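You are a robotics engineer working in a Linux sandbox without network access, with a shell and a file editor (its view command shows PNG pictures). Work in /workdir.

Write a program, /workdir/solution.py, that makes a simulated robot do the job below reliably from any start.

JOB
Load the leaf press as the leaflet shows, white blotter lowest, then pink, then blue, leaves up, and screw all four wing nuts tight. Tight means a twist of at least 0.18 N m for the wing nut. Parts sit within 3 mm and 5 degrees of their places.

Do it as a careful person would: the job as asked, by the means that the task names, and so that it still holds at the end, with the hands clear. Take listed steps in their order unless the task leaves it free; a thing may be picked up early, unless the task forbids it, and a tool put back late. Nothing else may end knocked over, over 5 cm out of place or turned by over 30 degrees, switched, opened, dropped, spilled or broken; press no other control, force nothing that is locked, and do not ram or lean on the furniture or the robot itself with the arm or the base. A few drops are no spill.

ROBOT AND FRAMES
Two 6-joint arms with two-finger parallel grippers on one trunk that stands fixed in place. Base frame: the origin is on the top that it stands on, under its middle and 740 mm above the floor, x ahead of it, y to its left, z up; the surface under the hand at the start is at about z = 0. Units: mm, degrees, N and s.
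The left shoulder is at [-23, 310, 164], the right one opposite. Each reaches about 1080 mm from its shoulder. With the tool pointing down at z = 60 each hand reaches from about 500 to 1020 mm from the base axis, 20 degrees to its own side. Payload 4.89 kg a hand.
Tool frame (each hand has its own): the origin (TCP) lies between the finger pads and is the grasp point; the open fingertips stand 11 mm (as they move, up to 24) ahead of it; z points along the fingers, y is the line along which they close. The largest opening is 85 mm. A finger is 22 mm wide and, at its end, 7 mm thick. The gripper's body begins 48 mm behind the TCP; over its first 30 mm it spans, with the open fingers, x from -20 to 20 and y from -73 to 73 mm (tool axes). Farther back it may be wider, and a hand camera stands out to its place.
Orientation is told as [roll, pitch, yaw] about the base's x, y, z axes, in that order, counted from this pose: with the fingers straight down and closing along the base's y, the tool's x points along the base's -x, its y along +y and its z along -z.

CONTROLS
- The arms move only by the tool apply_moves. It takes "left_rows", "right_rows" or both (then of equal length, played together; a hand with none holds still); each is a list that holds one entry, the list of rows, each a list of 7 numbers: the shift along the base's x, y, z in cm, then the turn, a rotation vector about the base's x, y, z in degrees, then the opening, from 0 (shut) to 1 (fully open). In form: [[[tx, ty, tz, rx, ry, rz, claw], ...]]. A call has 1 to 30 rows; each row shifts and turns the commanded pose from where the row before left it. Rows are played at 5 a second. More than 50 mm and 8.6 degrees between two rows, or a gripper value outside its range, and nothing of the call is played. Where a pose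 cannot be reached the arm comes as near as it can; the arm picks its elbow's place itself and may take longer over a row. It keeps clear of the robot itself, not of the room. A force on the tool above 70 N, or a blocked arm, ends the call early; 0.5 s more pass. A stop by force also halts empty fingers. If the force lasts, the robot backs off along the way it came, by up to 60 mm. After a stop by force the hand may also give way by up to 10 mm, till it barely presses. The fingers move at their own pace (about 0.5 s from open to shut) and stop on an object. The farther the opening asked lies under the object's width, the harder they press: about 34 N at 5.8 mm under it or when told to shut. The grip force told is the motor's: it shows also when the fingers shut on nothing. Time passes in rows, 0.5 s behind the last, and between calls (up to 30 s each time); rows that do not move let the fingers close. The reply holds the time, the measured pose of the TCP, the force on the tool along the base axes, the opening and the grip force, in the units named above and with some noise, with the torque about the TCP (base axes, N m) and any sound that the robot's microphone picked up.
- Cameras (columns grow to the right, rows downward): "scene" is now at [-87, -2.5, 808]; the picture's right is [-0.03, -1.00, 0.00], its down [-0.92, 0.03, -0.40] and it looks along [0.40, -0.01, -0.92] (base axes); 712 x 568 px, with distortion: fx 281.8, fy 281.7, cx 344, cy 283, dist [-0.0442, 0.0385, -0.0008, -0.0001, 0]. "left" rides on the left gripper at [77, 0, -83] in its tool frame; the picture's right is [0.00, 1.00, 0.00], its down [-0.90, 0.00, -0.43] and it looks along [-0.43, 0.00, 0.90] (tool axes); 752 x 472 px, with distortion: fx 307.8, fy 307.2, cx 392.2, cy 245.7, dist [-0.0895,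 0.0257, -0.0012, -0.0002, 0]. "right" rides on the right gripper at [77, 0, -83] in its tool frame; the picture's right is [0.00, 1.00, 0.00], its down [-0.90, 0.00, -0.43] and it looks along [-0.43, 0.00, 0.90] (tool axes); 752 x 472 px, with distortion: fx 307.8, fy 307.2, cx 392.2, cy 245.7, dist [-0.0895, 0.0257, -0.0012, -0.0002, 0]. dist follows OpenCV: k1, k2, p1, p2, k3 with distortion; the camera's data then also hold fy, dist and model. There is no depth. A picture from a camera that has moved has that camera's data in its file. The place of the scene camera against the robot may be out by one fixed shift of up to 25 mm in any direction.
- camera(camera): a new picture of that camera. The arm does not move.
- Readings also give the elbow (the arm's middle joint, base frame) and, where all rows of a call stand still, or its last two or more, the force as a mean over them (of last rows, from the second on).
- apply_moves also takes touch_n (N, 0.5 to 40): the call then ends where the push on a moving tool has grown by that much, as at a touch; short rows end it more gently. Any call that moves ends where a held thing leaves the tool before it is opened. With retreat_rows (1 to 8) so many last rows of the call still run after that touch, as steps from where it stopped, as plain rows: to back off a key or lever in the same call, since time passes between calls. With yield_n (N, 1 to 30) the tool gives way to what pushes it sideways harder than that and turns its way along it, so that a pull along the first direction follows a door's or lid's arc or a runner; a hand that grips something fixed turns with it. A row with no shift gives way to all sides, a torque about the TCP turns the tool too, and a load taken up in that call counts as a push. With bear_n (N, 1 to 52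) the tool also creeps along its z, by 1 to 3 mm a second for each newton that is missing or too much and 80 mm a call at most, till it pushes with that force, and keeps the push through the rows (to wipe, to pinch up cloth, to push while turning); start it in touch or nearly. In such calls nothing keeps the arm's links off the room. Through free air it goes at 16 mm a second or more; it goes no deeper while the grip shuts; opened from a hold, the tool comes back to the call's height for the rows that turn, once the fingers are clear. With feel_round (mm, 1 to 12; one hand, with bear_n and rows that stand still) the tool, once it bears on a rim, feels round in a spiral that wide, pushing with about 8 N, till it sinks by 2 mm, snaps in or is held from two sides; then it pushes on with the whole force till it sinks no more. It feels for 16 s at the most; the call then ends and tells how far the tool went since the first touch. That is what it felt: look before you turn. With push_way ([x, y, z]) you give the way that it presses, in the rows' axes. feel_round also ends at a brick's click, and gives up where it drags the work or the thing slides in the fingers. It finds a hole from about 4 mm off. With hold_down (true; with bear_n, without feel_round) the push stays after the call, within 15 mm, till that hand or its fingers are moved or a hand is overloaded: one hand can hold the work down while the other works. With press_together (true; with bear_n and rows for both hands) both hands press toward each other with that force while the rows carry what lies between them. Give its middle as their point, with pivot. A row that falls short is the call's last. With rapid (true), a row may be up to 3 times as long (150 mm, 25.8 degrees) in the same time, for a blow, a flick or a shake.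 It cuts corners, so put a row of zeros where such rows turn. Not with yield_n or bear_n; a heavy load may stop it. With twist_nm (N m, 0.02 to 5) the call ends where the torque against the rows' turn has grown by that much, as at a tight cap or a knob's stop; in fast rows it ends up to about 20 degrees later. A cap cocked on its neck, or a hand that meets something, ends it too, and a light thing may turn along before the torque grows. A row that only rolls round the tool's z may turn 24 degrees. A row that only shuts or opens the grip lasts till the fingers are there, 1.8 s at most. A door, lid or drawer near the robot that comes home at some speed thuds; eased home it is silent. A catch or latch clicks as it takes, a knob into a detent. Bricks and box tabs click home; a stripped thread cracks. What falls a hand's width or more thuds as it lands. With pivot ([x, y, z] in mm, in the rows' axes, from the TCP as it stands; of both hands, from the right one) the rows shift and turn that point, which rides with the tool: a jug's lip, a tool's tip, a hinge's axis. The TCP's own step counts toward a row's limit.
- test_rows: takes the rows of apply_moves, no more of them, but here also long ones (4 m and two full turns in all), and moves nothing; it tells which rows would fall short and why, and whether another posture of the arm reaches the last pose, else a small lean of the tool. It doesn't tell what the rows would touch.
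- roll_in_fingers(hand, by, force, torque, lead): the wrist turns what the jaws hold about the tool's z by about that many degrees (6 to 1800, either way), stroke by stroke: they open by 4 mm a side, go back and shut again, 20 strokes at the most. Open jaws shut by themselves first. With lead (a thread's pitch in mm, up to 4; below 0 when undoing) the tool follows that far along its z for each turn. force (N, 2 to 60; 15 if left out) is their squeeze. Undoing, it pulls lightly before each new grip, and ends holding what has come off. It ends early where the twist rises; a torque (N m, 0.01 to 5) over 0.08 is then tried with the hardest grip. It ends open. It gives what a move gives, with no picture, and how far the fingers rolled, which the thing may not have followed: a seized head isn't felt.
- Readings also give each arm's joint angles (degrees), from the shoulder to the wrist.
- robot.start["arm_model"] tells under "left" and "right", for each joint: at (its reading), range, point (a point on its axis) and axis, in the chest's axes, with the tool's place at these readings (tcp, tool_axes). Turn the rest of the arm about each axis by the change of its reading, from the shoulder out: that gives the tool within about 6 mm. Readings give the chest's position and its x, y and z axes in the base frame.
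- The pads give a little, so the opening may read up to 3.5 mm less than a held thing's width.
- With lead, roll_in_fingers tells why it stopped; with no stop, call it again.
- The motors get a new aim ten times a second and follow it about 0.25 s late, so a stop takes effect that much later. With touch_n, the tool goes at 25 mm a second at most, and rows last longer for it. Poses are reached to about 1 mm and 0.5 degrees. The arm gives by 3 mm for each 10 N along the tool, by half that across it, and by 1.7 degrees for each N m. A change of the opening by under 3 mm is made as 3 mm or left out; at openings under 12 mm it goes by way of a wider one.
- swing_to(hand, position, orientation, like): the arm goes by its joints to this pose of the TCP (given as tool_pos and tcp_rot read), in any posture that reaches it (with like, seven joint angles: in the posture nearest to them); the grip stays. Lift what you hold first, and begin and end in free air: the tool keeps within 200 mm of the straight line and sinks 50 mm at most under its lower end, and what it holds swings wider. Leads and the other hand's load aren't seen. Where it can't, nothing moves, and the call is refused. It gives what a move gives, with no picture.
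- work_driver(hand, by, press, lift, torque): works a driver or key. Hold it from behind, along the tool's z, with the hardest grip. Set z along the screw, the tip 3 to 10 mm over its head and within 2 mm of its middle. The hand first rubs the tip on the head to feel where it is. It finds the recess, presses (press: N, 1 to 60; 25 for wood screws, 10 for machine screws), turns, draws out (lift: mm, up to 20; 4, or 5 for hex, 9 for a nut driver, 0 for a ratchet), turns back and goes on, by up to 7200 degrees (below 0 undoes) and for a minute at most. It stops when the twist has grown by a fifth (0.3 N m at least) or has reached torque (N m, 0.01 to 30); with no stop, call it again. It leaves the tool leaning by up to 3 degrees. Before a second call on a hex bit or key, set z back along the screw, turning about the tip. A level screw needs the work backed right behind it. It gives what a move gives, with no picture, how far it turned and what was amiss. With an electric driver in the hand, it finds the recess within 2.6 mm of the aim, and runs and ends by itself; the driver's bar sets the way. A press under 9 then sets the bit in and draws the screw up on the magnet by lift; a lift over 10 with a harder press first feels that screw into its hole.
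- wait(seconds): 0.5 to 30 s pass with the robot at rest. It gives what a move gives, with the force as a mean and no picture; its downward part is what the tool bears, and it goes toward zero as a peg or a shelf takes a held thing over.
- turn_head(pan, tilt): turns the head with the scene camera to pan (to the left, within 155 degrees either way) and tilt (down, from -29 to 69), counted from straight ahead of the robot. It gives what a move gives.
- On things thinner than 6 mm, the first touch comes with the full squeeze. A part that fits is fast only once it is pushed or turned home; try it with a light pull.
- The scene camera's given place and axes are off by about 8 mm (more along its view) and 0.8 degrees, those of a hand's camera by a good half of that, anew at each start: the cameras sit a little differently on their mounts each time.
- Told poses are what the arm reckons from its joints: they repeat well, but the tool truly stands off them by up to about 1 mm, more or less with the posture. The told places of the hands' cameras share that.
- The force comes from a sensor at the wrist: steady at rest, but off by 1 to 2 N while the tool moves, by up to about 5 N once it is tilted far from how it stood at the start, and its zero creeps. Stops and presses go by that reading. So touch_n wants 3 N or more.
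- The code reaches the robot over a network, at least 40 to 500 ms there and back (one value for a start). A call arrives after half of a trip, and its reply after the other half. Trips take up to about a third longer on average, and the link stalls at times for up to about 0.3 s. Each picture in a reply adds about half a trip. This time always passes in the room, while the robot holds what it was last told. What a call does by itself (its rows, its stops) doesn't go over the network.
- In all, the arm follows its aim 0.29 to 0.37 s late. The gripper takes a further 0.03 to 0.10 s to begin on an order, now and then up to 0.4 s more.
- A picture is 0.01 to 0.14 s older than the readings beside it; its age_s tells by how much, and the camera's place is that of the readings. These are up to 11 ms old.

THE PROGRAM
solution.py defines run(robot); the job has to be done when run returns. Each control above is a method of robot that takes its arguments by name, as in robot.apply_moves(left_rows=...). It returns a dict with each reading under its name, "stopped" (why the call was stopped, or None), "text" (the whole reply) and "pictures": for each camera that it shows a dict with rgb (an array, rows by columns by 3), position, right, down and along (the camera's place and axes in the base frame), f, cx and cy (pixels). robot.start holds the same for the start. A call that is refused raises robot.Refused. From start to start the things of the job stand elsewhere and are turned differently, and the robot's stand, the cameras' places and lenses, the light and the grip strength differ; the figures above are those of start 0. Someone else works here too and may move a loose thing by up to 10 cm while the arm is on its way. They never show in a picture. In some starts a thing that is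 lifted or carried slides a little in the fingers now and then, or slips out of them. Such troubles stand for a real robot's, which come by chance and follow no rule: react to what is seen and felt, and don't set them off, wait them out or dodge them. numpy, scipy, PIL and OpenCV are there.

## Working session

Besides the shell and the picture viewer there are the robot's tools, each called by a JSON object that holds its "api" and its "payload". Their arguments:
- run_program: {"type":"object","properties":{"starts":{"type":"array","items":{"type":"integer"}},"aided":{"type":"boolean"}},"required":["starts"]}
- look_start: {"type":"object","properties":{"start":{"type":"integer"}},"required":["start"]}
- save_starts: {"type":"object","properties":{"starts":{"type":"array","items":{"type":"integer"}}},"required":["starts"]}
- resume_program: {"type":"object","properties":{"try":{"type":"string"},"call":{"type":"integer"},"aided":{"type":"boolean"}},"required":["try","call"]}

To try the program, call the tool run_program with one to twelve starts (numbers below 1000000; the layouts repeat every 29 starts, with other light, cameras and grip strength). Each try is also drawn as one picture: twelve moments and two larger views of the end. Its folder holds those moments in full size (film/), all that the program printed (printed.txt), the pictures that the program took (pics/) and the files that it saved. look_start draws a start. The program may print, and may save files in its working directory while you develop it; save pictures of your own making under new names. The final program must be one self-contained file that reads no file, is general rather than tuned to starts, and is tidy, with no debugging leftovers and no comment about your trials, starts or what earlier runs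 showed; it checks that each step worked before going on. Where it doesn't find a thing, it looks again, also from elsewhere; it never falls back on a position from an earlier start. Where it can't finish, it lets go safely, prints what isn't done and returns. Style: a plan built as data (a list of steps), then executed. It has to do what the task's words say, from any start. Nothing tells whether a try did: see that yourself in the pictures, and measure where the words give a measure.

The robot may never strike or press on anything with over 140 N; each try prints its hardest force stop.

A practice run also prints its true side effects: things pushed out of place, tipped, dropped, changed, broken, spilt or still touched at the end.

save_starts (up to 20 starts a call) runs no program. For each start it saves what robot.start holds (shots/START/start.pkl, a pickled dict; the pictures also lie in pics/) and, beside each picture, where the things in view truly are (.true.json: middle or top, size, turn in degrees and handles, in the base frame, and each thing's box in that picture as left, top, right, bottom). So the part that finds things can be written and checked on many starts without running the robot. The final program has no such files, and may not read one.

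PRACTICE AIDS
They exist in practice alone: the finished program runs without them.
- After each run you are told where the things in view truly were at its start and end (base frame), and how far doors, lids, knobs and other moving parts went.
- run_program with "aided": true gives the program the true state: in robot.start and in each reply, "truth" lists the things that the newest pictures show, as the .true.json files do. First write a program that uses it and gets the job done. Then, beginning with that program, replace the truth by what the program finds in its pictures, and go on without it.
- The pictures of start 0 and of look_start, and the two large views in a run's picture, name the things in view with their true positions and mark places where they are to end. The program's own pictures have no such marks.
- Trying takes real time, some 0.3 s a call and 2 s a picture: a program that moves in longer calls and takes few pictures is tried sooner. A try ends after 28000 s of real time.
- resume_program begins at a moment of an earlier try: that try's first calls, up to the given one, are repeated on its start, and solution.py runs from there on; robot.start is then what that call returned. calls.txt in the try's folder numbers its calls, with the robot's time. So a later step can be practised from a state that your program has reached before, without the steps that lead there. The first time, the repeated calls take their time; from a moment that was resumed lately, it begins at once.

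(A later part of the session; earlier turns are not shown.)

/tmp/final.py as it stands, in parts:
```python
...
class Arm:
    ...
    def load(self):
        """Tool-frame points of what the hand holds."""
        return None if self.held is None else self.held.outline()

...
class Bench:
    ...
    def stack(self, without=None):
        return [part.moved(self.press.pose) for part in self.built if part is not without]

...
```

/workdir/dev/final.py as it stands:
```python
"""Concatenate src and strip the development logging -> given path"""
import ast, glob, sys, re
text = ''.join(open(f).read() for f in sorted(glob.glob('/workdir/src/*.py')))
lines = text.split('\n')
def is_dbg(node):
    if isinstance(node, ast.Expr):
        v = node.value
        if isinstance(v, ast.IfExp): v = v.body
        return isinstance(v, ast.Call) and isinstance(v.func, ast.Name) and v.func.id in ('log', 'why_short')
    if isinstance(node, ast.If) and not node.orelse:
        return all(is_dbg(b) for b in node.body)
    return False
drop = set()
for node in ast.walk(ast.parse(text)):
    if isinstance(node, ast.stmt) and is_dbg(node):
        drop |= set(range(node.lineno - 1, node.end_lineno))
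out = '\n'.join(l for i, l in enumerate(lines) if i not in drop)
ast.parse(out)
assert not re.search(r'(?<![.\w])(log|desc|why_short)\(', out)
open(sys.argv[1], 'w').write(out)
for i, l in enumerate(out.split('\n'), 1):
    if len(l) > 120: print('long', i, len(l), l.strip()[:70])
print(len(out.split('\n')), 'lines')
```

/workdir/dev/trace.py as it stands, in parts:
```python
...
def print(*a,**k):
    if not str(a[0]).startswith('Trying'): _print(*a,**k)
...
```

```bash
cd /workdir && sed -n 1676,1972p /tmp/final.py
```

```text
        raise Trouble("no hand has room to turn the wing nut")

# ----------------------------------------------------------------------------------- looking

CAMERA_PLACE = np.array([77.0, 0.0, -83.0])
SIGHT_LINE = unit(np.array([-0.33, 0.0, 0.94]))     # passes the picture's middle on the side away from the fingers
SWEEPS = (([(130, 110), (350, 40), (340, 320), (330, 620), (170, 640)], 320),
          ([(80, 250), (230, 130), (420, 170), (260, 300), (420, 440), (230, 480), (380, 720), (100, 620)], 250),
          ([(120, 60), (300, 60), (180, 260), (440, 320), (260, 520), (400, 600), (160, 740)], 280))
FALSE_LEVELS = (-10.0, 10.0)    # where the table may seem to be to a camera whose true place is not yet known
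LENGTHWISE = (8, -8, 16, -16, 24, -24, 32, -32)     # a long part's sides fit wherever it lies along them
SURE = 0.7              # the trust in a fit from which on it is taken for the part


def viewpoints(rig, arm, target, distance, sway, leans=(20, 5, 35, -12)):
    """Tool poses, the handiest first, from which a hand's camera has a free view of a point that is so far aside."""
    other = rig.other(arm).capsules(rig.other(arm).joints)
    screens = [np.concatenate([a, b]) for a, b in zip(other, map(np.array, zip(*MAST)))]
    found = []
    for (rank, lean), yaw in itertools.product(enumerate(leans), range(0, 360, 20)):
        pose = pointing(yaw, lean)
        pose[:3, 3] = target - pose[:3, :3] @ (CAMERA_PLACE + distance * SIGHT_LINE + sway * Y)
        pose = rig.lifted(pose, FULL_OPENING)
        joints = arm.solve(pose)
        if joints is None or arm.clearance(joints, FULL_OPENING, other)[0][0] < 25:
            continue
        ray = np.linspace(target, apply(pose, CAMERA_PLACE), 12)
        if (segment_distance(ray, *screens[:2]) - screens[2]).min() > -5:
            found.append((60 * rank + np.abs(joints - arm.joints) @ (1, 1, 1, 1, 1, 0.5), pose))
    return [pose for _, pose in sorted(found, key=lambda entry: entry[0])]


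def face_up(kind, pose):
    """A large part's pose, turned over about its length if it points down; the two look alike."""
    return pose @ kind.middle @ turn(X * 180) @ inverse(kind.middle) if kind.large and pose[2, 2] < 0 else pose


class Scout:
    """Finds and measures things with the hands' cameras."""

    def __init__(self, rig, bench):
        self.rig, self.bench = rig, bench
        self.sweeps = itertools.cycle(SWEEPS)

    def snap(self, arm):
        return Picture(self.rig.robot.camera(camera=arm.name)["pictures"][arm.name], arm)

    def views(self, arm, target, distance, count=1, sway=0.0):
        """Pictures of a point from up to so many sides, which differ as much as they can."""
        other = self.rig.other(arm)
        if arm.held or np.linalg.norm(target - arm.root) > 1100:
            return
        self.rig.park(other, other.parking or PARK_PANS[0])
        poses, taken = viewpoints(self.rig, arm, target, distance, sway), []
        for _ in range(min(count + 4, len(poses))):
            pose = max(poses, key=lambda pose: min([gap(pose, earlier)[1] for earlier in taken], default=0))
            poses = [other for other in poses if other is not pose]
            with suppress(OutOfReach):
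                self.rig.travel(arm, pose, FULL_OPENING)
                taken.append(pose)
                yield self.snap(arm)
            if len(taken) == count:
                return

    def aside(self, arm, pose, part, opening, offsets):
        """A picture of a part from one side of a pose, taken at travelling height; None if there is no room."""
        across = unit(pose[:3, 1] * (1, 1, 0))
        other = self.rig.other(arm)
        self.rig.make_room(arm, [pose], opening)
        places = []
        for (back, side), sign in itertools.product(offsets, (1, -1)):
            place = shift(*(back * np.cross(across, Z) + sign * side * across)) @ pose
            place = self.rig.lifted(place, opening, arm.load())
            points, joints = apply(inverse(place), part.outline()), arm.solve(place)
            in_view = unit((points.mean(0) - CAMERA_PLACE) * (1, 0, 1)) @ SIGHT_LINE > 0.88
            hidden = blocked(CAMERA_PLACE, points, finger_boxes(opening)).mean()
            if joints is not None and in_view and hidden < (0.5 if part.kind.large else 0.1):
                room = arm.clearance(joints, opening, other.capsules(other.joints), load=arm.load())[0][0]
                detour = gap(arm.pose, place)[0] / 80 if arm.held else 0
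                places += [(len(places) // 2 - min(room, 55) / 15 + detour, place)] if room > 5 else []
        for _, place in sorted(places, key=lambda entry: entry[0]):
            with suppress(OutOfReach):
                self.rig.cross(arm, place, opening, 2)
                return self.snap(arm)
        return None

    # -- the table as a whole

    def sweep(self, targets, distance):
        """Pictures of the whole table; each hand takes its own half."""
        pictures = []
        for arm in sorted(self.rig.arms, key=lambda arm: arm.parking is not None):
            side = np.sign(arm.root[1])
            taken = [picture for x, y in targets
                     for picture in self.views(arm, np.array([x, side * y, 10.0]), distance)]
            if arm.grey is None and taken:
                arm.grey = np.median([picture.grey for picture in taken[:3]], 0)
            for picture in taken:
                picture.grey = picture.table_colour()
            pictures += taken
        return pictures

    def take_stock(self, pictures, wanted):
        """Enter the parts as they are laid out, the large ones first."""
        bench = self.bench
        for kind in sorted(wanted, key=lambda kind: -np.prod(kind.size)):
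            found = [entry for picture in pictures
                     for entry in self.candidates(picture, kind, picture.aim(), 280, strayed=False)]
            for trust, pose, result in apart(kind, found)[:wanted[kind]]:
                hover = bench.hover(Part(kind, pose))
                part = Part(kind, result.sightings[0].picture.raised(pose, -hover * (abs(hover) < 8)))
                if trust > 0.45:
                    bench.loose.append(part)
                    bench.stands += part.stands()

    def candidates(self, picture, kind, place, reach, strayed):
        """Parts of a kind (trust, pose, fit) that a picture shows near a place and that are not yet known."""
        found = detect(picture, kind, place, reach, self.bench.levels(place, reach) if strayed else ())
        return [entry for entry in found if self.bench.admits(Part(kind, entry[1], strayed=strayed))]

    def looks_round(self, place):
        """Pictures of the table round a place, from ever more sides."""
        arms = sorted(self.rig.arms, key=lambda arm: np.linalg.norm(arm.pose[:3, 3] - place))
        for (distance, count), arm in itertools.product(((270, 3), (215, 3)), arms):
            for picture in self.views(arm, place, distance, count, 40):
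                self.bench.chart(picture)
                yield picture

    def agreed(self, kind, place, pictures, guesses):
        """The stray part near a place, at one of the guessed poses or askew, on which two pictures agree."""
        bench = self.bench
        if kind.large:
            known = [other.outline() for other in bench.loose + bench.stack() if other.kind.colour is kind.colour]
            guesses = itertools.chain(guesses, spot_askew(pictures, kind, place, known))
        elif kind is WASHER:
            known = [other.middle() for other in bench.loose + bench.stack() if other.kind is kind]
            guesses = itertools.chain(guesses, spot_tilted_washers(pictures, place, known))
        best, most = None, 0.6 if kind.large else SURE
        for guess in guesses:
            result = self.refit(Part(kind, guess), pictures)
            part = Part(kind, face_up(kind, result.pose), strayed=True)
            if result.trust() > most and bench.admits(part):
                best, most = part, result.trust()
            if most > 0.92:
                break
        return best

    def search_round(self, kind, place, most=None):
        """Look round a place, at most so often, for a part that has strayed; tells whether it was found."""
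        seen = []
        for picture in itertools.islice(self.looks_round(place), most):
            guesses = []
            for _, pose, _ in self.candidates(picture, kind, place, 170, strayed=True):
                guesses += [pose] if all(max(gap(pose, other)) > 5 for other in guesses) else []
            for earlier, more in seen[:-3:-1]:
                if part := self.agreed(kind, place, [picture, earlier], guesses[:12] + more[:12]):
                    self.bench.loose.append(part)
                    return True
            seen.append((picture, guesses))
        return False

    def search(self, kind, place):
        """Look for a part of a kind that is missing: round a place, if one is given, then everywhere."""
        if place is None or not self.search_round(kind, place):
            found = [entry for picture in self.sweep(*next(self.sweeps))
                     for entry in self.candidates(picture, kind, picture.aim(), 280, strayed=True)]
            for _, pose, _ in apart(kind, found)[:3]:
                if self.search_round(kind, Part(kind, pose).middle(), 3):
                    break

    def find_press(self, pictures):
        found = apart(BASE, [entry for picture in pictures
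                             for entry in detect(picture, BASE, picture.aim(), 280, FALSE_LEVELS)])
        if not found or found[0][0] < 0.5:
            raise Trouble("the press base was not found")
        self.bench.press = Part(BASE, found[0][1])

    def find_press_again(self):
        """Look for the press, with what is built on it, round the place where it was."""
        press, before = self.bench.press, self.bench.press.pose
        for picture in self.looks_round(press.middle()):
            for _, pose in [*spot(picture, BASE, press.middle(), 200, 0, before[2, 3])[:3], (0, before)]:
                press.pose = nearest_half_turn(pose, before)
                if self.measure_press([picture]):
                    return
                press.pose = before
        raise Trouble("the press was not found again")

    # -- the cameras' true places

    def sight_press(self, arm):
        """Sightings of the bare press base from several sides."""
        sightings, middle = [], self.bench.press.middle()
        for picture in itertools.chain(*(self.views(arm, middle, 215, 3, sway) for sway in (90, -90))):
            found = detect(picture, BASE, middle, 150, FALSE_LEVELS)
            if found and found[0][0] > SURE:
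                sightings.append(sight(picture, BASE, nearest_half_turn(found[0][1], self.bench.press.pose), 2))
        if len(sightings) < 4:
            raise Trouble(f"the {arm.name} camera did not see enough of the press base")
        return sightings

    def calibrate(self, arm, sightings, height, doubt):
        """Solve for the camera's true place and for the press, whose top is at about that height."""
        x, y, _ = self.bench.press.pose[:3, 3]
        level = flat(x, y, height - BASE_TOP, yaw_of(self.bench.press.pose))

        def misses(step):
            return np.concatenate([s.misses(level @ nudge(step[6:]), s.picture.told @ nudge(step[:6]))
                                   for s in sightings])
        step = np.zeros(12)
        for scale in (60, 10, 2, 0.7):
            step = robust_solve(misses, step, (6, 6, 8, 1, 1, 1, 50, 50, doubt, 0.1, 0.1, 20), scale)
        if np.mean(np.abs(misses(step)) < 0.9) < 0.8:
            raise Trouble(f"the {arm.name} camera's views of the press base do not agree")
        arm.eye = nudge(step[:6])
        self.bench.press.pose = level @ nudge(step[6:])

    # -- single things

    def measure_press(self, pictures, load=None):
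        """Refresh the press's pose; tells whether the pictures show it where it was."""
        boxes = [part.box(1.5) for part in self.bench.stack() + [part for part in self.bench.loose if part.strayed]]
        pictures = [picture.behind(boxes + ([load.moved(picture.tool).box(2.5)] if load else []))
                    for picture in pictures]
        result = fit(pictures, BASE, self.bench.press.pose, (3, 3, 0.7, 0.1, 0.1, 2))
        if result.trust(0.15) > SURE:
            x, y, z = result.pose[:3, 3]
            self.bench.press.pose = flat(x, y, z, yaw_of(result.pose))
        return result.trust(0.15) > SURE

    def refit(self, part, pictures):
        """The best fit of a loose part at about its known pose; if the pictures allow it, at rest on its support."""
        kind, first = part.kind, pictures[0]

        def attempt(pose, doubt):
            wobble = max(kind.wobble, min(tilt_of(pose), 20) / 2 * (kind.large or kind is WASHER))
            spread = 3, 3, doubt, wobble, wobble, 4
            return fit(pictures, kind.look(pose), pose, spread, reaches=(10, 6, 4, 2.5, 2))
        heights, leeway = ((0,), 8) if len(pictures) == 1 else ((0, 5, -5), 2.5)
        free = max((attempt(first.raised(pose, height), 3) for pose in kind.variants(part.pose) for height in heights),
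                   key=Fit.trust)
        if kind.large and free.trust() < 0.8:
            along = max((attempt(free.pose @ shift(x), 3) for x in LENGTHWISE), key=Fit.trust)
            free = along if along.trust() > free.trust() + 0.12 else free
        hover = self.bench.hover(Part(kind, free.pose))
        resting = attempt(first.raised(free.pose, -hover), 0.3)
        return resting if abs(hover) < leeway and resting.trust() > free.trust() - 0.12 else free

    def measure_nut(self, nut, picture, weight):
        """Refresh the turn and, with that weight, the height of a nut on its stud; tells whether it is there."""
        press = self.bench.press.pose
        best = max((fit([picture], NUT, press @ shift(z=higher) @ nut.pose @ turn(Z * yaw), (0.4, 0.4, 2, 1, 1, 8),
                        reaches=(8, 5, 3, 2)) for yaw in range(0, 180, 20) for higher in (0, 3)), key=Fit.trust)
        pose = inverse(press) @ best.pose
        if best.trust() > 0.5:
            nut.pose = flat(*nut.pose[:2, 3], nut.pose[2, 3] + weight * (pose[2, 3] - nut.pose[2, 3]), yaw_of(pose))
        return best.trust() > 0.5

    def measure_held(self, arm, picture, refine=True):
        """Refresh the pose of what the hand holds; tells whether it has slid or turned in the fingers.

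        The camera lies in the plane in which a part can slide, so it tells little about the way along its view.
        """
        part, tool = arm.held, picture.tool
        level = flat(0, 0, 0, np.degrees(np.arctan2(-tool[0, 1], tool[1, 1])))
        looks = [part.kind] + [replace(WASHER, wall=1.6)] * (part.kind is WASHER)
        cock, sway, twist = part.kind.play

        def merit(result):
            return (result.quality * min(1, result.shown / 0.25)
                    - 0.004 * np.abs(result.step[[0, 1, 2, 4]]).sum())

        def attempt(axes, spread, slide=0, tip=0, along=0):
            guess = [*axes[:3, :3].T @ (tool[:3, 2] * slide + (tool @ part.pose)[:3, 0] * along), 0, tip, 0]
            return max((fit([picture], look, tool @ part.pose, spread, axes, (7, 4, 2.5, 2), guess) for look in looks),
                       key=merit)
        steady = attempt(level, (1.5, 1, 0.1, cock, sway, twist))
        slid = max((attempt(tool, (0.7, 1, 8, cock, sway, twist), slide) for slide in (0, 5, -5, 10)), key=merit)
        lead = 0.1 if abs(steady.step[0]) < 1.6 else -0.1
        moved = np.linalg.norm(slid.step[:3]) > 2 and merit(slid) > merit(steady) + lead
        best = slid if moved else steady
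        if part.kind.large and merit(best) < 0.72:
            along = max((attempt(level, (12, 1, 0.1, cock, sway, twist), along=x) for x in LENGTHWISE[:4]), key=merit)
            best, moved = (along, True) if merit(along) > max(merit(best) + 0.12, 0.72) else (best, moved)
        if merit(best) < 0.6:
            turned = max((attempt(level, (3, 1, 5, cock, 20, twist), *guess) for guess in itertools.product(
                (0, 4, -3), (4, -4, 9, -9, 16, -16, 25, -25))), key=merit)
            best, moved = (turned, True) if merit(turned) > merit(best) + 0.25 else (best, moved)
        if merit(best) > part.kind.least_fit and (moved or refine):
            part.pose, part.sighted = inverse(tool) @ best.pose, merit(best) > 0.8
        return moved and merit(best) > part.kind.least_fit

# ------------------------------------------------------------------------------------ skills

ATTEMPTS = 24           # at one step of the plan
TOUCH, DRAG_PUSH, FIRM = 3.5, 6.0, 12.0     # N
GIVE = 0.35             # mm by which the arm gives way to each N that it bears down with
```

```bash
cd /workdir && python3 dev/final.py solution.py && cp solution.py /tmp/final_081.py && rm -rf /tmp/src_081 && cp -r src /tmp/src_081; md5sum solution.py
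```

```text
2503 lines
ac192397b054e698425434edf0727c34  solution.py
```

{"api": "run_program", "payload": {"starts": [55,57]}}

```text
start 55: the program ran to its end; ended at 2480 s after 1349 calls; force stops 0; side effects: none; picture: runs/081_start55/film.png
truly, at the start (base frame, mm): leaf press base middle [294.0, 250.0, 34.0], turned 90.0 degrees; ivy blotter middle [409.0, 463.0, 16.0], turned -5.0 degrees; drying card middle [434.0, -137.0, 16.0], turned 0.0 degrees; fern blotter middle [425.0, 639.0, 16.0], turned -5.0 degrees; drying card middle [433.0, 39.0, 16.0], turned 0.0 degrees; willow blotter middle [417.0, 551.0, 16.0], turned -5.0 degrees; drying card middle [433.0, -49.0, 16.0], turned 0.0 degrees; pressing plate middle [279.0, 605.0, 19.0], turned -95.0 degrees; clamp batten middle [128.0, 53.0, 6.0], turned 80.0 degrees; clamp batten middle [192.0, -35.0, 6.0], turned -92.0 degrees; wide washer middle [217.0, 674.0, 15.0], turned -95.0 degrees; wide washer middle [213.0, 624.0, 15.0], turned -95.0 degrees; wide washer middle [208.0, 574.0, 15.0], turned -95.0 degrees; wing nut middle [314.0, -105.0, 13.0], turned 44.0 degrees; wing nut middle [313.0, 36.0, 13.0], turned 55.0 degrees; wing nut middle [121.0, -155.0, 7.0], turned 144.0 degrees
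truly, at the end (base frame, mm): leaf press base middle [298.0, 257.0, 34.0], turned 90.0 degrees; end stop middle [297.0, 171.0, 25.0], turned -9.0 degrees; end stop middle [298.0, 343.0, 25.0], turned 174.0 degrees; ivy blotter middle [298.0, 257.0, 15.0], turned 90.0 degrees; drying card middle [297.0, 257.0, 33.0], turned 90.0 degrees; fern blotter middle [298.0, 256.0, 22.0], turned 90.0 degrees; drying card middle [298.0, 257.0, 19.0], turned 90.0 degrees; willow blotter middle [297.0, 257.0, 29.0], turned 90.0 degrees; drying card middle [298.0, 257.0, 26.0], turned 90.0 degrees; pressing plate middle [297.0, 258.0, 39.0], turned -91.0 degrees; clamp batten middle [297.0, 307.0, 49.0], turned 0.0 degrees; clamp batten middle [298.0, 207.0, 50.0], turned 179.0 degrees; wide washer middle [331.0, 306.0, 56.0], turned 110.0 degrees; wide washer middle [330.0, 207.0, 56.0], turned 96.0 degrees; wide washer middle [265.0, 308.0, 56.0], turned -57.0 degrees; wing nut middle [330.0, 207.0, 66.0], turned 80.0 degrees
Trying again: the fingers did not close on the washer
Trying again: the fingers did not close on the wing nut
Trying again: the wing nut slipped out of the right hand
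The press is loaded and its wing nuts are tight.

start 57: the program ran to its end; ended at 2911 s after 1526 calls; force stops 0; side effects: none; picture: runs/081_start57/film.png
truly, at the start (base frame, mm): leaf press base middle [243.0, -17.0, 34.0], turned -166.0 degrees; end stop middle [311.0, 262.0, 29.0], turned -89.0 degrees; end stop middle [267.0, 237.0, 29.0], turned -89.0 degrees; ivy blotter middle [429.0, 263.0, 16.0], turned 1.0 degrees; drying card middle [425.0, -358.0, 16.0], turned 0.0 degrees; fern blotter middle [425.0, 439.0, 16.0], turned 1.0 degrees; drying card middle [425.0, -182.0, 16.0], turned 0.0 degrees; willow blotter middle [427.0, 351.0, 16.0], turned 1.0 degrees; drying card middle [425.0, -270.0, 16.0], turned 0.0 degrees; pressing plate middle [284.0, 390.0, 19.0], turned -89.0 degrees; clamp batten middle [304.0, -257.0, 12.0], turned -85.0 degrees; wide washer middle [215.0, 401.0, 15.0], turned -89.0 degrees; wide washer middle [217.0, 351.0, 15.0], turned -89.0 degrees; wide washer middle [218.0, 301.0, 15.0], turned -89.0 degrees; wing nut middle [254.0, -234.0, 13.0], turned -124.0 degrees; wing nut middle [257.0, -407.0, 6.0], turned 160.0 degrees
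truly, at the end (base frame, mm): leaf press base middle [250.0, -43.0, 34.0], turned -168.0 degrees; end stop middle [166.0, -62.0, 25.0], turned -44.0 degrees; end stop middle [334.0, -25.0, 25.0], turned -76.0 degrees; ivy blotter middle [250.0, -43.0, 15.0], turned 12.0 degrees; drying card middle [250.0, -43.0, 33.0], turned 12.0 degrees; fern blotter middle [249.0, -44.0, 22.0], turned 12.0 degrees; drying card middle [250.0, -44.0, 19.0], turned 13.0 degrees; willow blotter middle [250.0, -44.0, 29.0], turned 13.0 degrees; drying card middle [249.0, -43.0, 26.0], turned 13.0 degrees; pressing plate middle [250.0, -43.0, 39.0], turned -168.0 degrees; clamp batten middle [201.0, -54.0, 49.0], turned 102.0 degrees; clamp batten middle [298.0, -33.0, 49.0], turned -78.0 degrees; wide washer middle [195.0, -22.0, 56.0], turned -167.0 degrees; wide washer middle [305.0, -65.0, 56.0], turned 161.0 degrees; wide washer middle [208.0, -86.0, 56.0], turned -46.0 degrees; wide washer middle [291.0, 0.0, 56.0], turned -80.0 degrees
Trying again: the fingers did not close on the wing nut
The press is loaded and its wing nuts are tight.
```

```bash
cd /workdir && cat dev/last.py && dev/py dev/last.py 081_start55 081_start57; ls runs/081_start55
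```

```text
"""contact sheet of the last close-ups of runs: dev/py dev/last.py RUN RUN ..."""
import sys,glob,cv2,numpy as np
rows=[]
for run in sys.argv[1:]:
    d=glob.glob(f'/workdir/runs/{run}')[0]
    F=sorted((x for x in glob.glob(d+'/pics/*.png')),key=lambda x:int(x.split('/')[-1].split('_')[0]))[-4:]
    ims=[]
    for f in F:
        im=cv2.resize(cv2.imread(f),(480,301),interpolation=cv2.INTER_AREA); im=np.uint8(255*(im/255)**.8)
        cv2.putText(im,run+' '+f.split('/')[-1],(4,16),0,.5,(0,0,255),1); ims.append(im)
    rows.append(np.hstack(ims))
cv2.imwrite('/workdir/view/last.png',np.vstack(rows))
calls.txt
film
film.png
pics
printed.txt
solution.py
```

View /workdir/view/last.png

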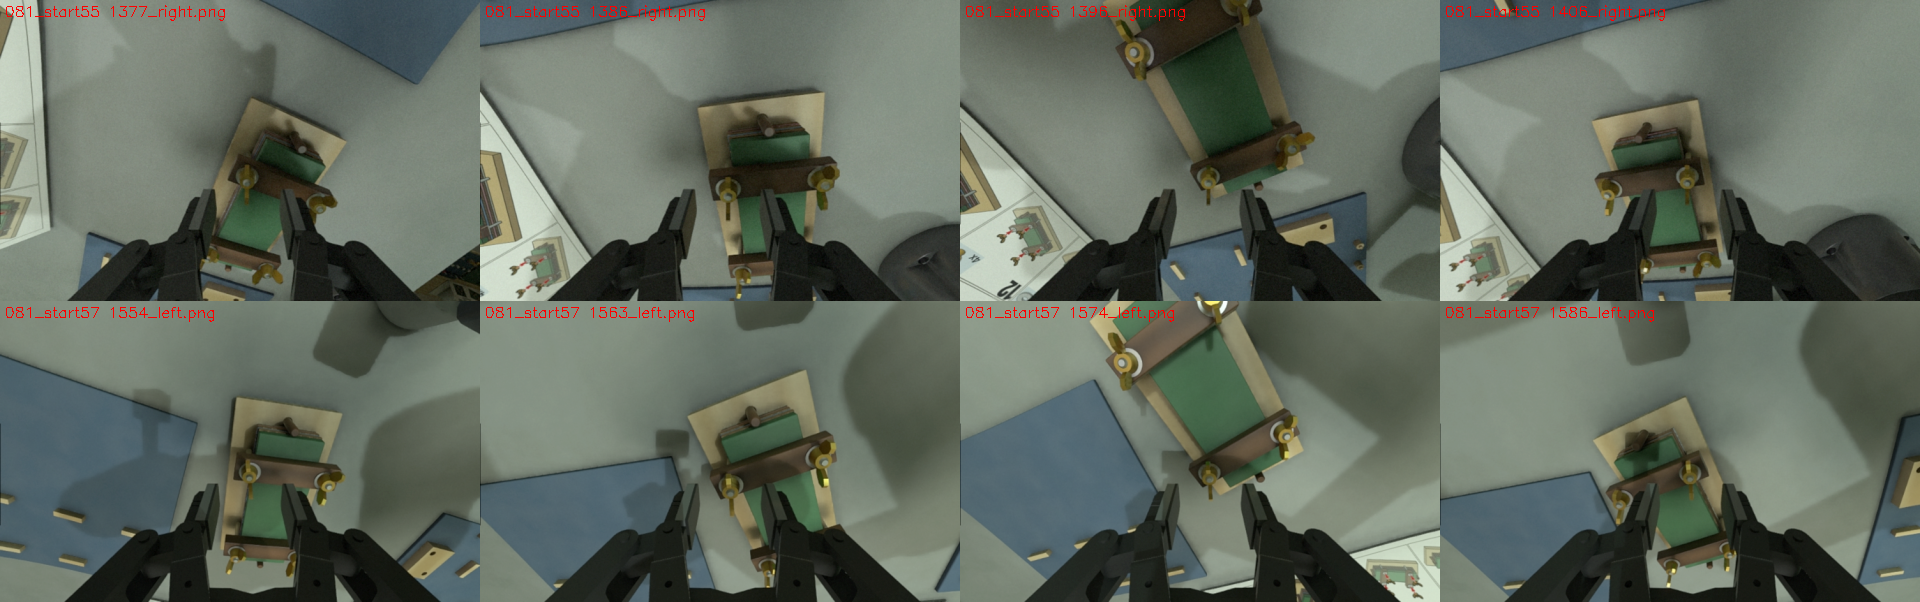

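View /workdir/runs/081_start57/film.png

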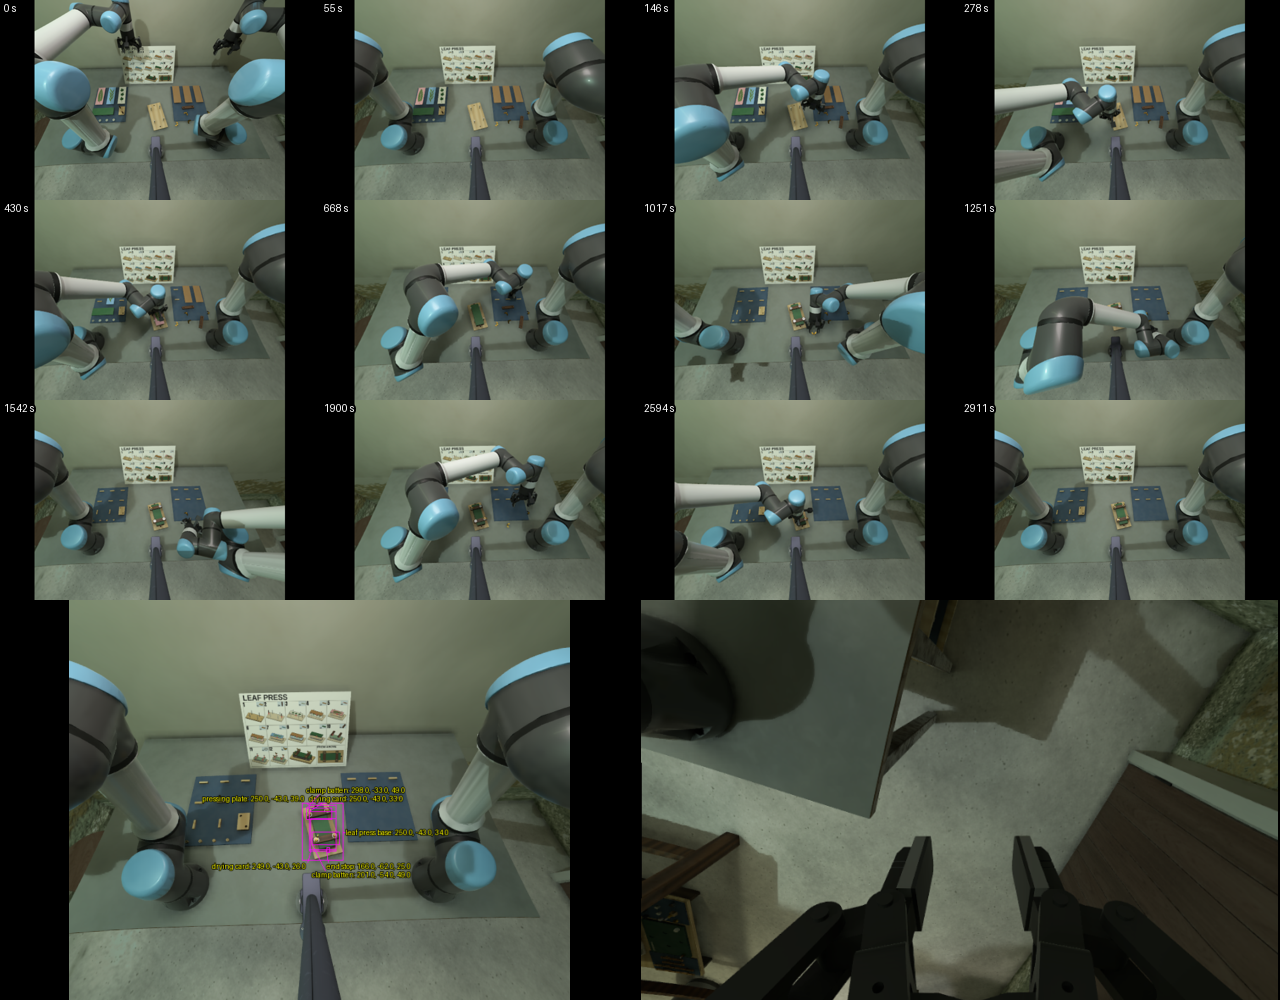

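```bash
cd /workdir && cat dev/fin.py | head -60; head -5 runs/081_start57/calls.txt | cut -c1-300; grep -c twist_nm runs/081_start57/calls.txt runs/081_start55/calls.txt; grep twist_nm runs/081_start57/calls.txt | head -3 | cut -c1-400
```

```text
"""offline helpers for runs of the final build (no logs): rebuild a Worker from the pictures"""
import sys,glob; sys.path.insert(0,'/workdir/dev')
from viz import *
import lib
num=lambda x:int(x.split('/')[-1].split('_')[0])
class FR:
    def __init__(s,start): s.start=pickle.load(open(f'/workdir/shots/{start}/start.pkl','rb'))
def files(run): return sorted((f for f in glob.glob(f'/workdir/runs/{run}/pics/*.png') if num(f)),key=num)
def fpic(w,f,opening=85.):
    j=json.load(open(f[:-3]+'json')); j['rgb']=cv2.imread(f)[...,::-1]
    arm=w.rig.arms[f.endswith('right.png')]
    T=np.eye(4); T[:3]=np.stack([j[k] for k in('right','down','along','position')],1)
    C=np.eye(4); s,c=np.sin(np.radians(25.6)),np.cos(np.radians(25.6)); C[:3]=np.array([[0,1,0],[-c,0,-s],[-s,0,c],[77,0,-83]]).T
    arm.pose=T@inverse(C); arm.opening=opening
    p=Picture(j,arm); p.file=f; p.n=num(f); return p
def rebuild(run,start):
    W=Counter(step.kind for step in PLAN if step.kind and step.skill is not Worker.tighten)
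    w=Worker(FR(start),W); F=files(run); P=[fpic(w,f) for f in F[:26]]
    for a in w.rig.arms: a.grey=np.median([p.grey for p in P[:10] if p.arm is a][:3],0)
    for p in P: p.grey=p.table_colour()
    w.overview=P[:10]; w.scout.find_press(w.overview)
    for a in w.rig.arms:
        S=[]
        for p in [p for p in P[10:24] if p.arm is a][:6]:
            f=detect(p,BASE,w.bench.press.middle(),150,FALSE_LEVELS)
            if f and f[0][0]>SURE: S.append(sight(p,BASE,nearest_half_turn(f[0][1],w.bench.press.pose),2))
        w.scout.calibrate(a,S,BASE_TOP,.3)
    w.find_parts(); w.by={num(f):f for f in F}
    return w
1 0.2 s test_rows
2 4.5 s apply_moves
3 4.9 s test_rows
4 8.7 s apply_moves
5 9.0 s camera
runs/081_start57/calls.txt:0
runs/081_start55/calls.txt:0
```

```bash
cd /workdir && cat > /tmp/drift.py <<'EOF'
import sys,glob,json,numpy as np
num=lambda x:int(x.split('/')[-1].split('_')[0])
for run in sys.argv[1:]:
    print(run); out=[]
    for f in sorted(glob.glob(f'/workdir/runs/{run}/pics/*.json'),key=num):
        if 'scene' in f or 'true' in f: continue
        j=json.load(open(f)); T=np.eye(4); T[:3]=np.stack([j[k] for k in('right','down','along','position')],1)
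        C=np.eye(4); s,c=np.sin(np.radians(25.6)),np.cos(np.radians(25.6)); C[:3]=np.array([[0,1,0],[-c,0,-s],[-s,0,c],[77,0,-83]]).T
        P=T@np.linalg.inv(C)
        if P[2,2]<-.999 and 90<P[2,3]<122 and num(f)>500: out.append(f"{num(f)}{f.split('_')[-1][0]}({P[0,3]:.0f},{P[1,3]:.0f},{P[2,3]:.0f})")
    print(' '.join(out))
EOF
python3 /tmp/drift.py 081_start57 081_start55
```

```text
081_start57
733l(206,-130,105) 743l(298,-33,113) 746l(283,26,107) 754l(272,85,111) 757l(284,27,107) 762l(284,27,94) 770l(285,26,114) 800l(285,25,96) 829l(285,24,94) 859l(285,23,93) 906l(63,-212,105) 916l(189,-6,112) 919l(202,-64,107) 926l(202,-64,94) 934l(202,-65,113) 963l(202,-66,95) 994l(202,-67,94) 1028l(203,-69,93) 1130l(224,-141,104) 1139l(314,-105,112) 1142l(299,-45,107) 1146l(299,-45,95) 1154l(300,-46,114) 1185l(299,-46,95) 1217l(300,-47,93) 1249l(300,-48,92) 1331l(203,-199,103) 1340l(201,-66,113) 1343l(187,-7,108) 1348l(187,-6,94) 1356l(187,-7,114) 1386l(186,-8,95) 1418l(186,-8,93) 1448l(186,-10,91) 1457l(284,13,109) 1476l(203,-75,109) 1495l(301,-54,110) 1515l(191,-14,109) 1535l(290,6,109) 1554l(207,-83,110) 1574l(305,-63,109) 1586l(194,-22,109)
081_start55
576l(136,651,105) 586l(230,252,106) 589l(260,200,97) 739r(260,301,114) 770r(260,299,95) 800r(260,299,94) 829r(260,299,92) 871r(232,-122,104) 880r(265,199,113) 884r(326,199,107) 888r(326,199,94) 896r(326,199,115) 931r(327,199,96) 961r(325,200,94) 1015r(121,198,105) 1025r(267,300,112) 1028r(327,298,107) 1035r(326,299,95) 1043r(327,299,114) 1073r(327,299,94) 1105r(327,299,93) 1138r(328,299,91) 1170r(121,197,104) 1180r(201,241,113) 1183r(261,200,108) 1186r(261,200,94) 1195r(261,200,115) 1225r(260,200,94) 1256r(260,200,94) 1285r(260,201,92) 1293r(261,300,109) 1304r(326,200,110) 1315r(326,199,91) 1325r(330,300,110) 1336r(329,303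,91) 1347r(262,202,110) 1355r(263,205,91) 1365r(264,304,110) 1377r(329,204,109) 1386r(330,206,91) 1396r(331,305,109) 1406r(264,206,110)
```

{"api": "run_program", "payload": {"starts": [33,37]}}

```text
start 33: the program ran to its end; ended at 2661 s after 1343 calls; force stops 0; side effects: none; picture: runs/082_start33/film.png
truly, at the start (base frame, mm): leaf press base middle [194.0, 229.0, 34.0], turned -134.0 degrees; end stop middle [293.0, 443.0, 29.0], turned -91.0 degrees; end stop middle [249.0, 420.0, 29.0], turned -91.0 degrees; ivy blotter middle [411.0, 440.0, 16.0], turned -1.0 degrees; drying card middle [425.0, -158.0, 16.0], turned 0.0 degrees; fern blotter middle [414.0, 616.0, 16.0], turned -1.0 degrees; drying card middle [425.0, 18.0, 16.0], turned 0.0 degrees; willow blotter middle [413.0, 528.0, 16.0], turned -1.0 degrees; drying card middle [425.0, -70.0, 16.0], turned 0.0 degrees; pressing plate middle [271.0, 571.0, 19.0], turned -91.0 degrees; clamp batten middle [224.0, -60.0, 12.0], turned -178.0 degrees; clamp batten middle [301.0, -134.0, 12.0], turned -90.0 degrees; wide washer middle [204.0, 635.0, 15.0], turned -91.0 degrees; wide washer middle [203.0, 585.0, 15.0], turned -91.0 degrees; wide washer middle [203.0, 535.0, 15.0], turned -91.0 degrees; wide washer middle [202.0, 485.0, 15.0], turned -91.0 degrees
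truly, at the end (base frame, mm): leaf press base middle [201.0, 240.0, 34.0], turned -137.0 degrees; end stop middle [138.0, 182.0, 25.0], turned 9.0 degrees; end stop middle [264.0, 299.0, 25.0], turned -54.0 degrees; ivy blotter middle [201.0, 240.0, 15.0], turned -137.0 degrees; drying card middle [201.0, 240.0, 33.0], turned 43.0 degrees; fern blotter middle [202.0, 241.0, 22.0], turned 43.0 degrees; drying card middle [201.0, 240.0, 19.0], turned 43.0 degrees; drying card middle [201.0, 241.0, 26.0], turned 43.0 degrees; pressing plate middle [201.0, 240.0, 39.0], turned 43.0 degrees; clamp batten middle [237.0, 275.0, 49.0], turned -47.0 degrees; clamp batten middle [164.0, 207.0, 49.0], turned -47.0 degrees; wide washer middle [142.0, 231.0, 56.0], turned 102.0 degrees; wide washer middle [259.0, 250.0, 56.0], turned 75.0 degrees; wide washer middle [186.0, 182.0, 56.0], turned 78.0 degrees; wide washer middle [215.0, 298.0, 56.0], turned -169.0 degrees; wing nut middle [187.0, 182.0, 66.0], turned 29.0 degrees
The press is loaded and its wing nuts are tight.

start 37: the program ran to its end; ended at 2962 s after 1487 calls; force stops 0; side effects: none; picture: runs/082_start37/film.png
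truly, at the start (base frame, mm): leaf press base middle [313.0, 223.0, 34.0], turned -137.0 degrees; end stop middle [296.0, 452.0, 29.0], turned -86.0 degrees; end stop middle [254.0, 425.0, 29.0], turned -86.0 degrees; ivy blotter middle [414.0, 459.0, 16.0], turned 4.0 degrees; drying card middle [430.0, -153.0, 16.0], turned 0.0 degrees; fern blotter middle [400.0, 634.0, 16.0], turned 4.0 degrees; drying card middle [429.0, 23.0, 16.0], turned 0.0 degrees; willow blotter middle [407.0, 547.0, 16.0], turned 4.0 degrees; drying card middle [429.0, -65.0, 16.0], turned 0.0 degrees; pressing plate middle [262.0, 578.0, 19.0], turned -86.0 degrees; clamp batten middle [209.0, -19.0, 12.0], turned -94.0 degrees; clamp batten middle [235.0, -161.0, 12.0], turned -23.0 degrees; wide washer middle [190.0, 635.0, 15.0], turned -86.0 degrees; wide washer middle [193.0, 585.0, 15.0], turned -86.0 degrees; wide washer middle [197.0, 536.0, 15.0], turned -86.0 degrees; wide washer middle [201.0, 486.0, 15.0], turned -86.0 degrees
truly, at the end (base frame, mm): leaf press base middle [318.0, 237.0, 34.0], turned -137.0 degrees; ivy blotter middle [318.0, 237.0, 15.0], turned 43.0 degrees; drying card middle [317.0, 236.0, 33.0], turned 43.0 degrees; fern blotter middle [318.0, 236.0, 22.0], turned 43.0 degrees; drying card middle [317.0, 236.0, 19.0], turned 43.0 degrees; willow blotter middle [317.0, 236.0, 29.0], turned 43.0 degrees; drying card middle [318.0, 237.0, 26.0], turned 43.0 degrees; pressing plate middle [318.0, 236.0, 39.0], turned -137.0 degrees; clamp batten middle [354.0, 270.0, 49.0], turned -47.0 degrees; clamp batten middle [281.0, 202.0, 49.0], turned 133.0 degrees; wing nut middle [332.0, 295.0, 66.0], turned 13.0 degrees; wing nut middle [304.0, 179.0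, 66.0], turned -167.0 degrees; wing nut middle [377.0, 247.0, 66.0], turned 7.0 degrees; wing nut middle [259.0, 227.0, 66.0], turned 18.0 degrees
Trying again: the washer slipped out of the left hand
Trying again: the wing nut slipped out of the left hand
The press is loaded and its wing nuts are tight.
```

```bash
cd /workdir && dev/py dev/last.py 082_start33 082_start37; ls runs/082_start33/film
```

```text
00_0s.png
01_59s.png
02_124s.png
03_252s.png
04_395s.png
05_613s.png
06_889s.png
07_1101s.png
08_1362s.png
09_1764s.png
10_2171s.png
11_2661s.png
```

View /workdir/view/last.png

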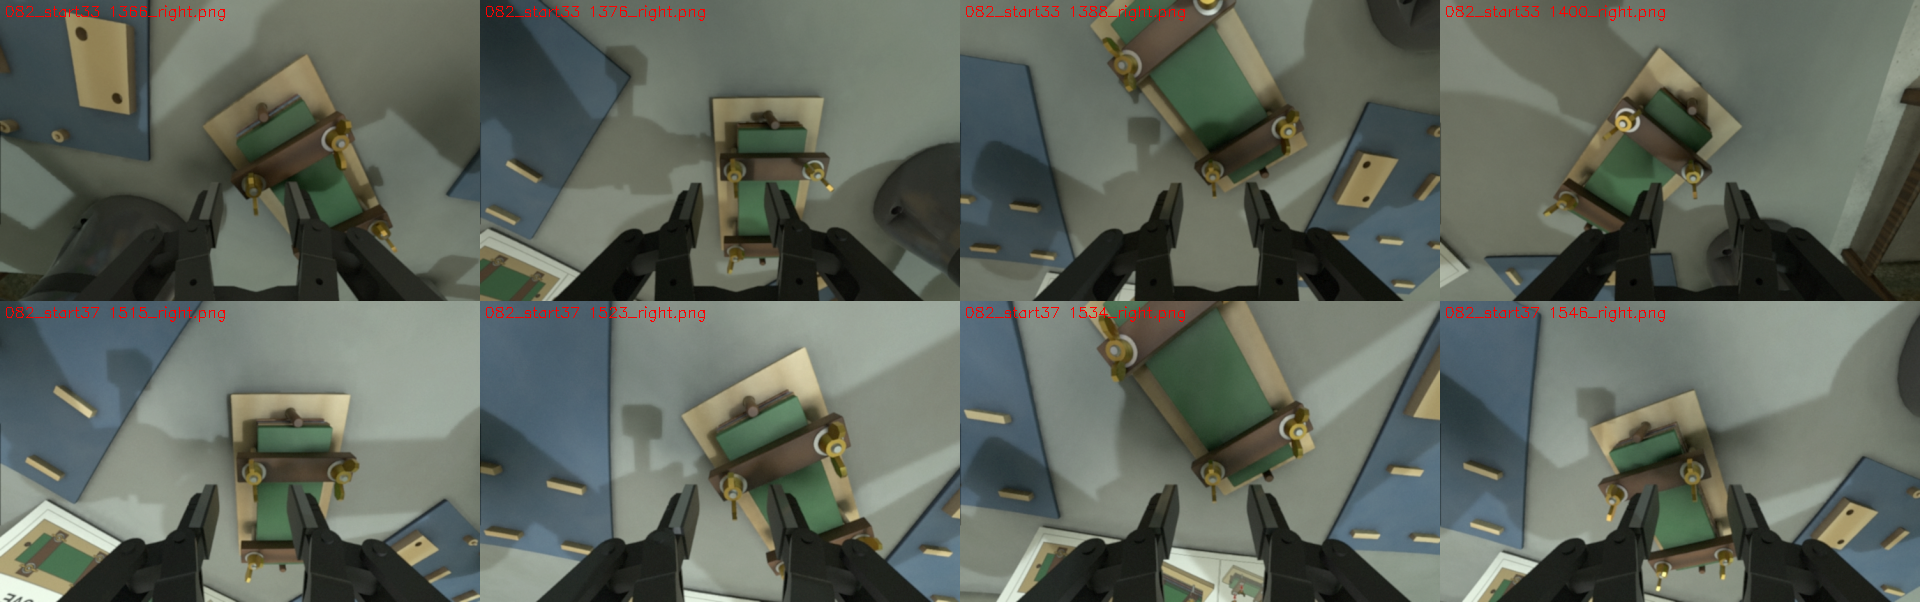

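{"api": "run_program", "payload": {"starts": [40,46]}}

```text
start 40: the program ran to its end; ended at 2443 s after 1466 calls; force stops 0; side effects: none; picture: runs/083_start40/film.png
truly, at the start (base frame, mm): leaf press base middle [216.0, -51.0, 34.0], turned 6.0 degrees; end stop middle [269.0, 173.0, 29.0], turned -104.0 degrees; end stop middle [221.0, 161.0, 29.0], turned -104.0 degrees; ivy blotter middle [383.0, 142.0, 16.0], turned -14.0 degrees; drying card middle [425.0, -408.0, 16.0], turned 0.0 degrees; fern blotter middle [427.0, 312.0, 16.0], turned -14.0 degrees; drying card middle [425.0, -232.0, 16.0], turned 0.0 degrees; willow blotter middle [405.0, 227.0, 16.0], turned -14.0 degrees; drying card middle [425.0, -320.0, 16.0], turned 0.0 degrees; pressing plate middle [278.0, 303.0, 19.0], turned -104.0 degrees; clamp batten middle [283.0, -258.0, 12.0], turned 88.0 degrees; clamp batten middle [14.0, -186.0, 6.0], turned 95.0 degrees; wide washer middle [228.0, 381.0, 15.0], turned -104.0 degrees; wide washer middle [215.0, 333.0, 15.0], turned -104.0 degrees; wide washer middle [203.0, 284.0, 15.0], turned -104.0 degrees; wide washer middle [190.0, 236.0, 15.0], turned -104.0 degrees
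truly, at the end (base frame, mm): leaf press base middle [230.0, -53.0, 34.0], turned 10.0 degrees; end stop middle [145.0, -68.0, 25.0], turned 25.0 degrees; end stop middle [315.0, -38.0, 25.0], turned -33.0 degrees; ivy blotter middle [230.0, -52.0, 15.0], turned -170.0 degrees; drying card middle [229.0, -53.0, 33.0], turned 10.0 degrees; fern blotter middle [229.0, -53.0, 22.0], turned -170.0 degrees; drying card middle [229.0, -53.0, 19.0], turned 10.0 degrees; willow blotter middle [229.0, -53.0, 29.0], turned -170.0 degrees; drying card middle [230.0, -54.0, 26.0], turned 10.0 degrees; pressing plate middle [230.0, -53.0, 39.0], turned -170.0 degrees; clamp batten middle [278.0, -45.0, 49.0], turned 100.0 degrees; clamp batten middle [180.0, -61.0, 49.0], turned 100.0 degrees; wide washer middle [175.0, -29.0, 56.0], turned 153.0 degrees; wide washer middle [284.0, -76.0, 56.0], turned 115.0 degrees; wide washer middle [187.0, -94.0, 56.0], turned 176.0 degrees; wide washer middle [273.0, -12.0, 56.0], turned -90.0 degrees
Trying again: the wing nut is not where it was
The press is loaded and its wing nuts are tight.

start 46: the program ran to its end; ended at 3166 s after 1630 calls; force stops 0; side effects: none; picture: runs/083_start46/film.png
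truly, at the start (base frame, mm): leaf press base middle [336.0, -293.0, 34.0], turned -102.0 degrees; end stop middle [290.0, -37.0, 29.0], turned -87.0 degrees; end stop middle [247.0, -64.0, 29.0], turned -87.0 degrees; ivy blotter middle [408.0, -33.0, 16.0], turned 3.0 degrees; drying card middle [425.0, -661.0, 16.0], turned 0.0 degrees; fern blotter middle [398.0, 143.0, 16.0], turned 3.0 degrees; drying card middle [425.0, -485.0, 16.0], turned 0.0 degrees; willow blotter middle [403.0, 55.0, 16.0], turned 3.0 degrees; drying card middle [425.0, -573.0, 16.0], turned 0.0 degrees; pressing plate middle [259.0, 89.0, 19.0], turned -87.0 degrees; clamp batten middle [301.0, -508.0, 12.0], turned -90.0 degrees; clamp batten middle [242.0, -708.0, 11.0], turned -163.0 degrees; wide washer middle [188.0, 149.0, 15.0], turned -87.0 degrees; wide washer middle [190.0, 99.0, 15.0], turned -87.0 degrees; wide washer middle [193.0, 49.0, 15.0], turned -87.0 degrees; wide washer middle [196.0, -1.0, 15.0], turned -87.0 degrees
truly, at the end (base frame, mm): leaf press base middle [351.0, -306.0, 34.0], turned -103.0 degrees; end stop middle [332.0, -390.0, 25.0], turned 92.0 degrees; end stop middle [371.0, -223.0, 25.0], turned -13.0 degrees; ivy blotter middle [352.0, -306.0, 15.0], turned 77.0 degrees; drying card middle [352.0, -306.0, 33.0], turned 77.0 degrees; fern blotter middle [352.0, -307.0, 22.0], turned 77.0 degrees; drying card middle [352.0, -307.0, 19.0], turned 77.0 degrees; willow blotter middle [352.0, -307.0, 29.0], turned 77.0 degrees; drying card middle [352.0, -306.0, 26.0], turned 77.0 degrees; pressing plate middle [351.0, -307.0, 39.0], turned -103.0 degrees; clamp batten middle [363.0, -258.0, 49.0], turned -14.0 degrees; clamp batten middle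 [339.0, -354.0, 50.0], turned 167.0 degrees; wide washer middle [308.0, -347.0, 56.0], turned 69.0 degrees; wide washer middle [395.0, -265.0, 56.0], turned 24.0 degrees; wide washer middle [372.0, -362.0, 56.0], turned -7.0 degrees; wing nut middle [372.0, -363.0, 66.0], turned 65.0 degrees
Trying again: the end stop slipped out of the left hand
Trying again: the end stop slipped out of the left hand
Trying again: the right hand fell short
Trying again: the washer slipped out of the right hand
Trying again: the fingers did not close on the washer
Trying again: the wing nut slipped out of the right hand
Trying again: the fingers did not close on the wing nut
Trying again: the wing nut slipped out of the left hand
The press is loaded and its wing nuts are tight.
```

```bash
cd /workdir && dev/py dev/last.py 083_start40 083_start46
```

```text
(no output)
```

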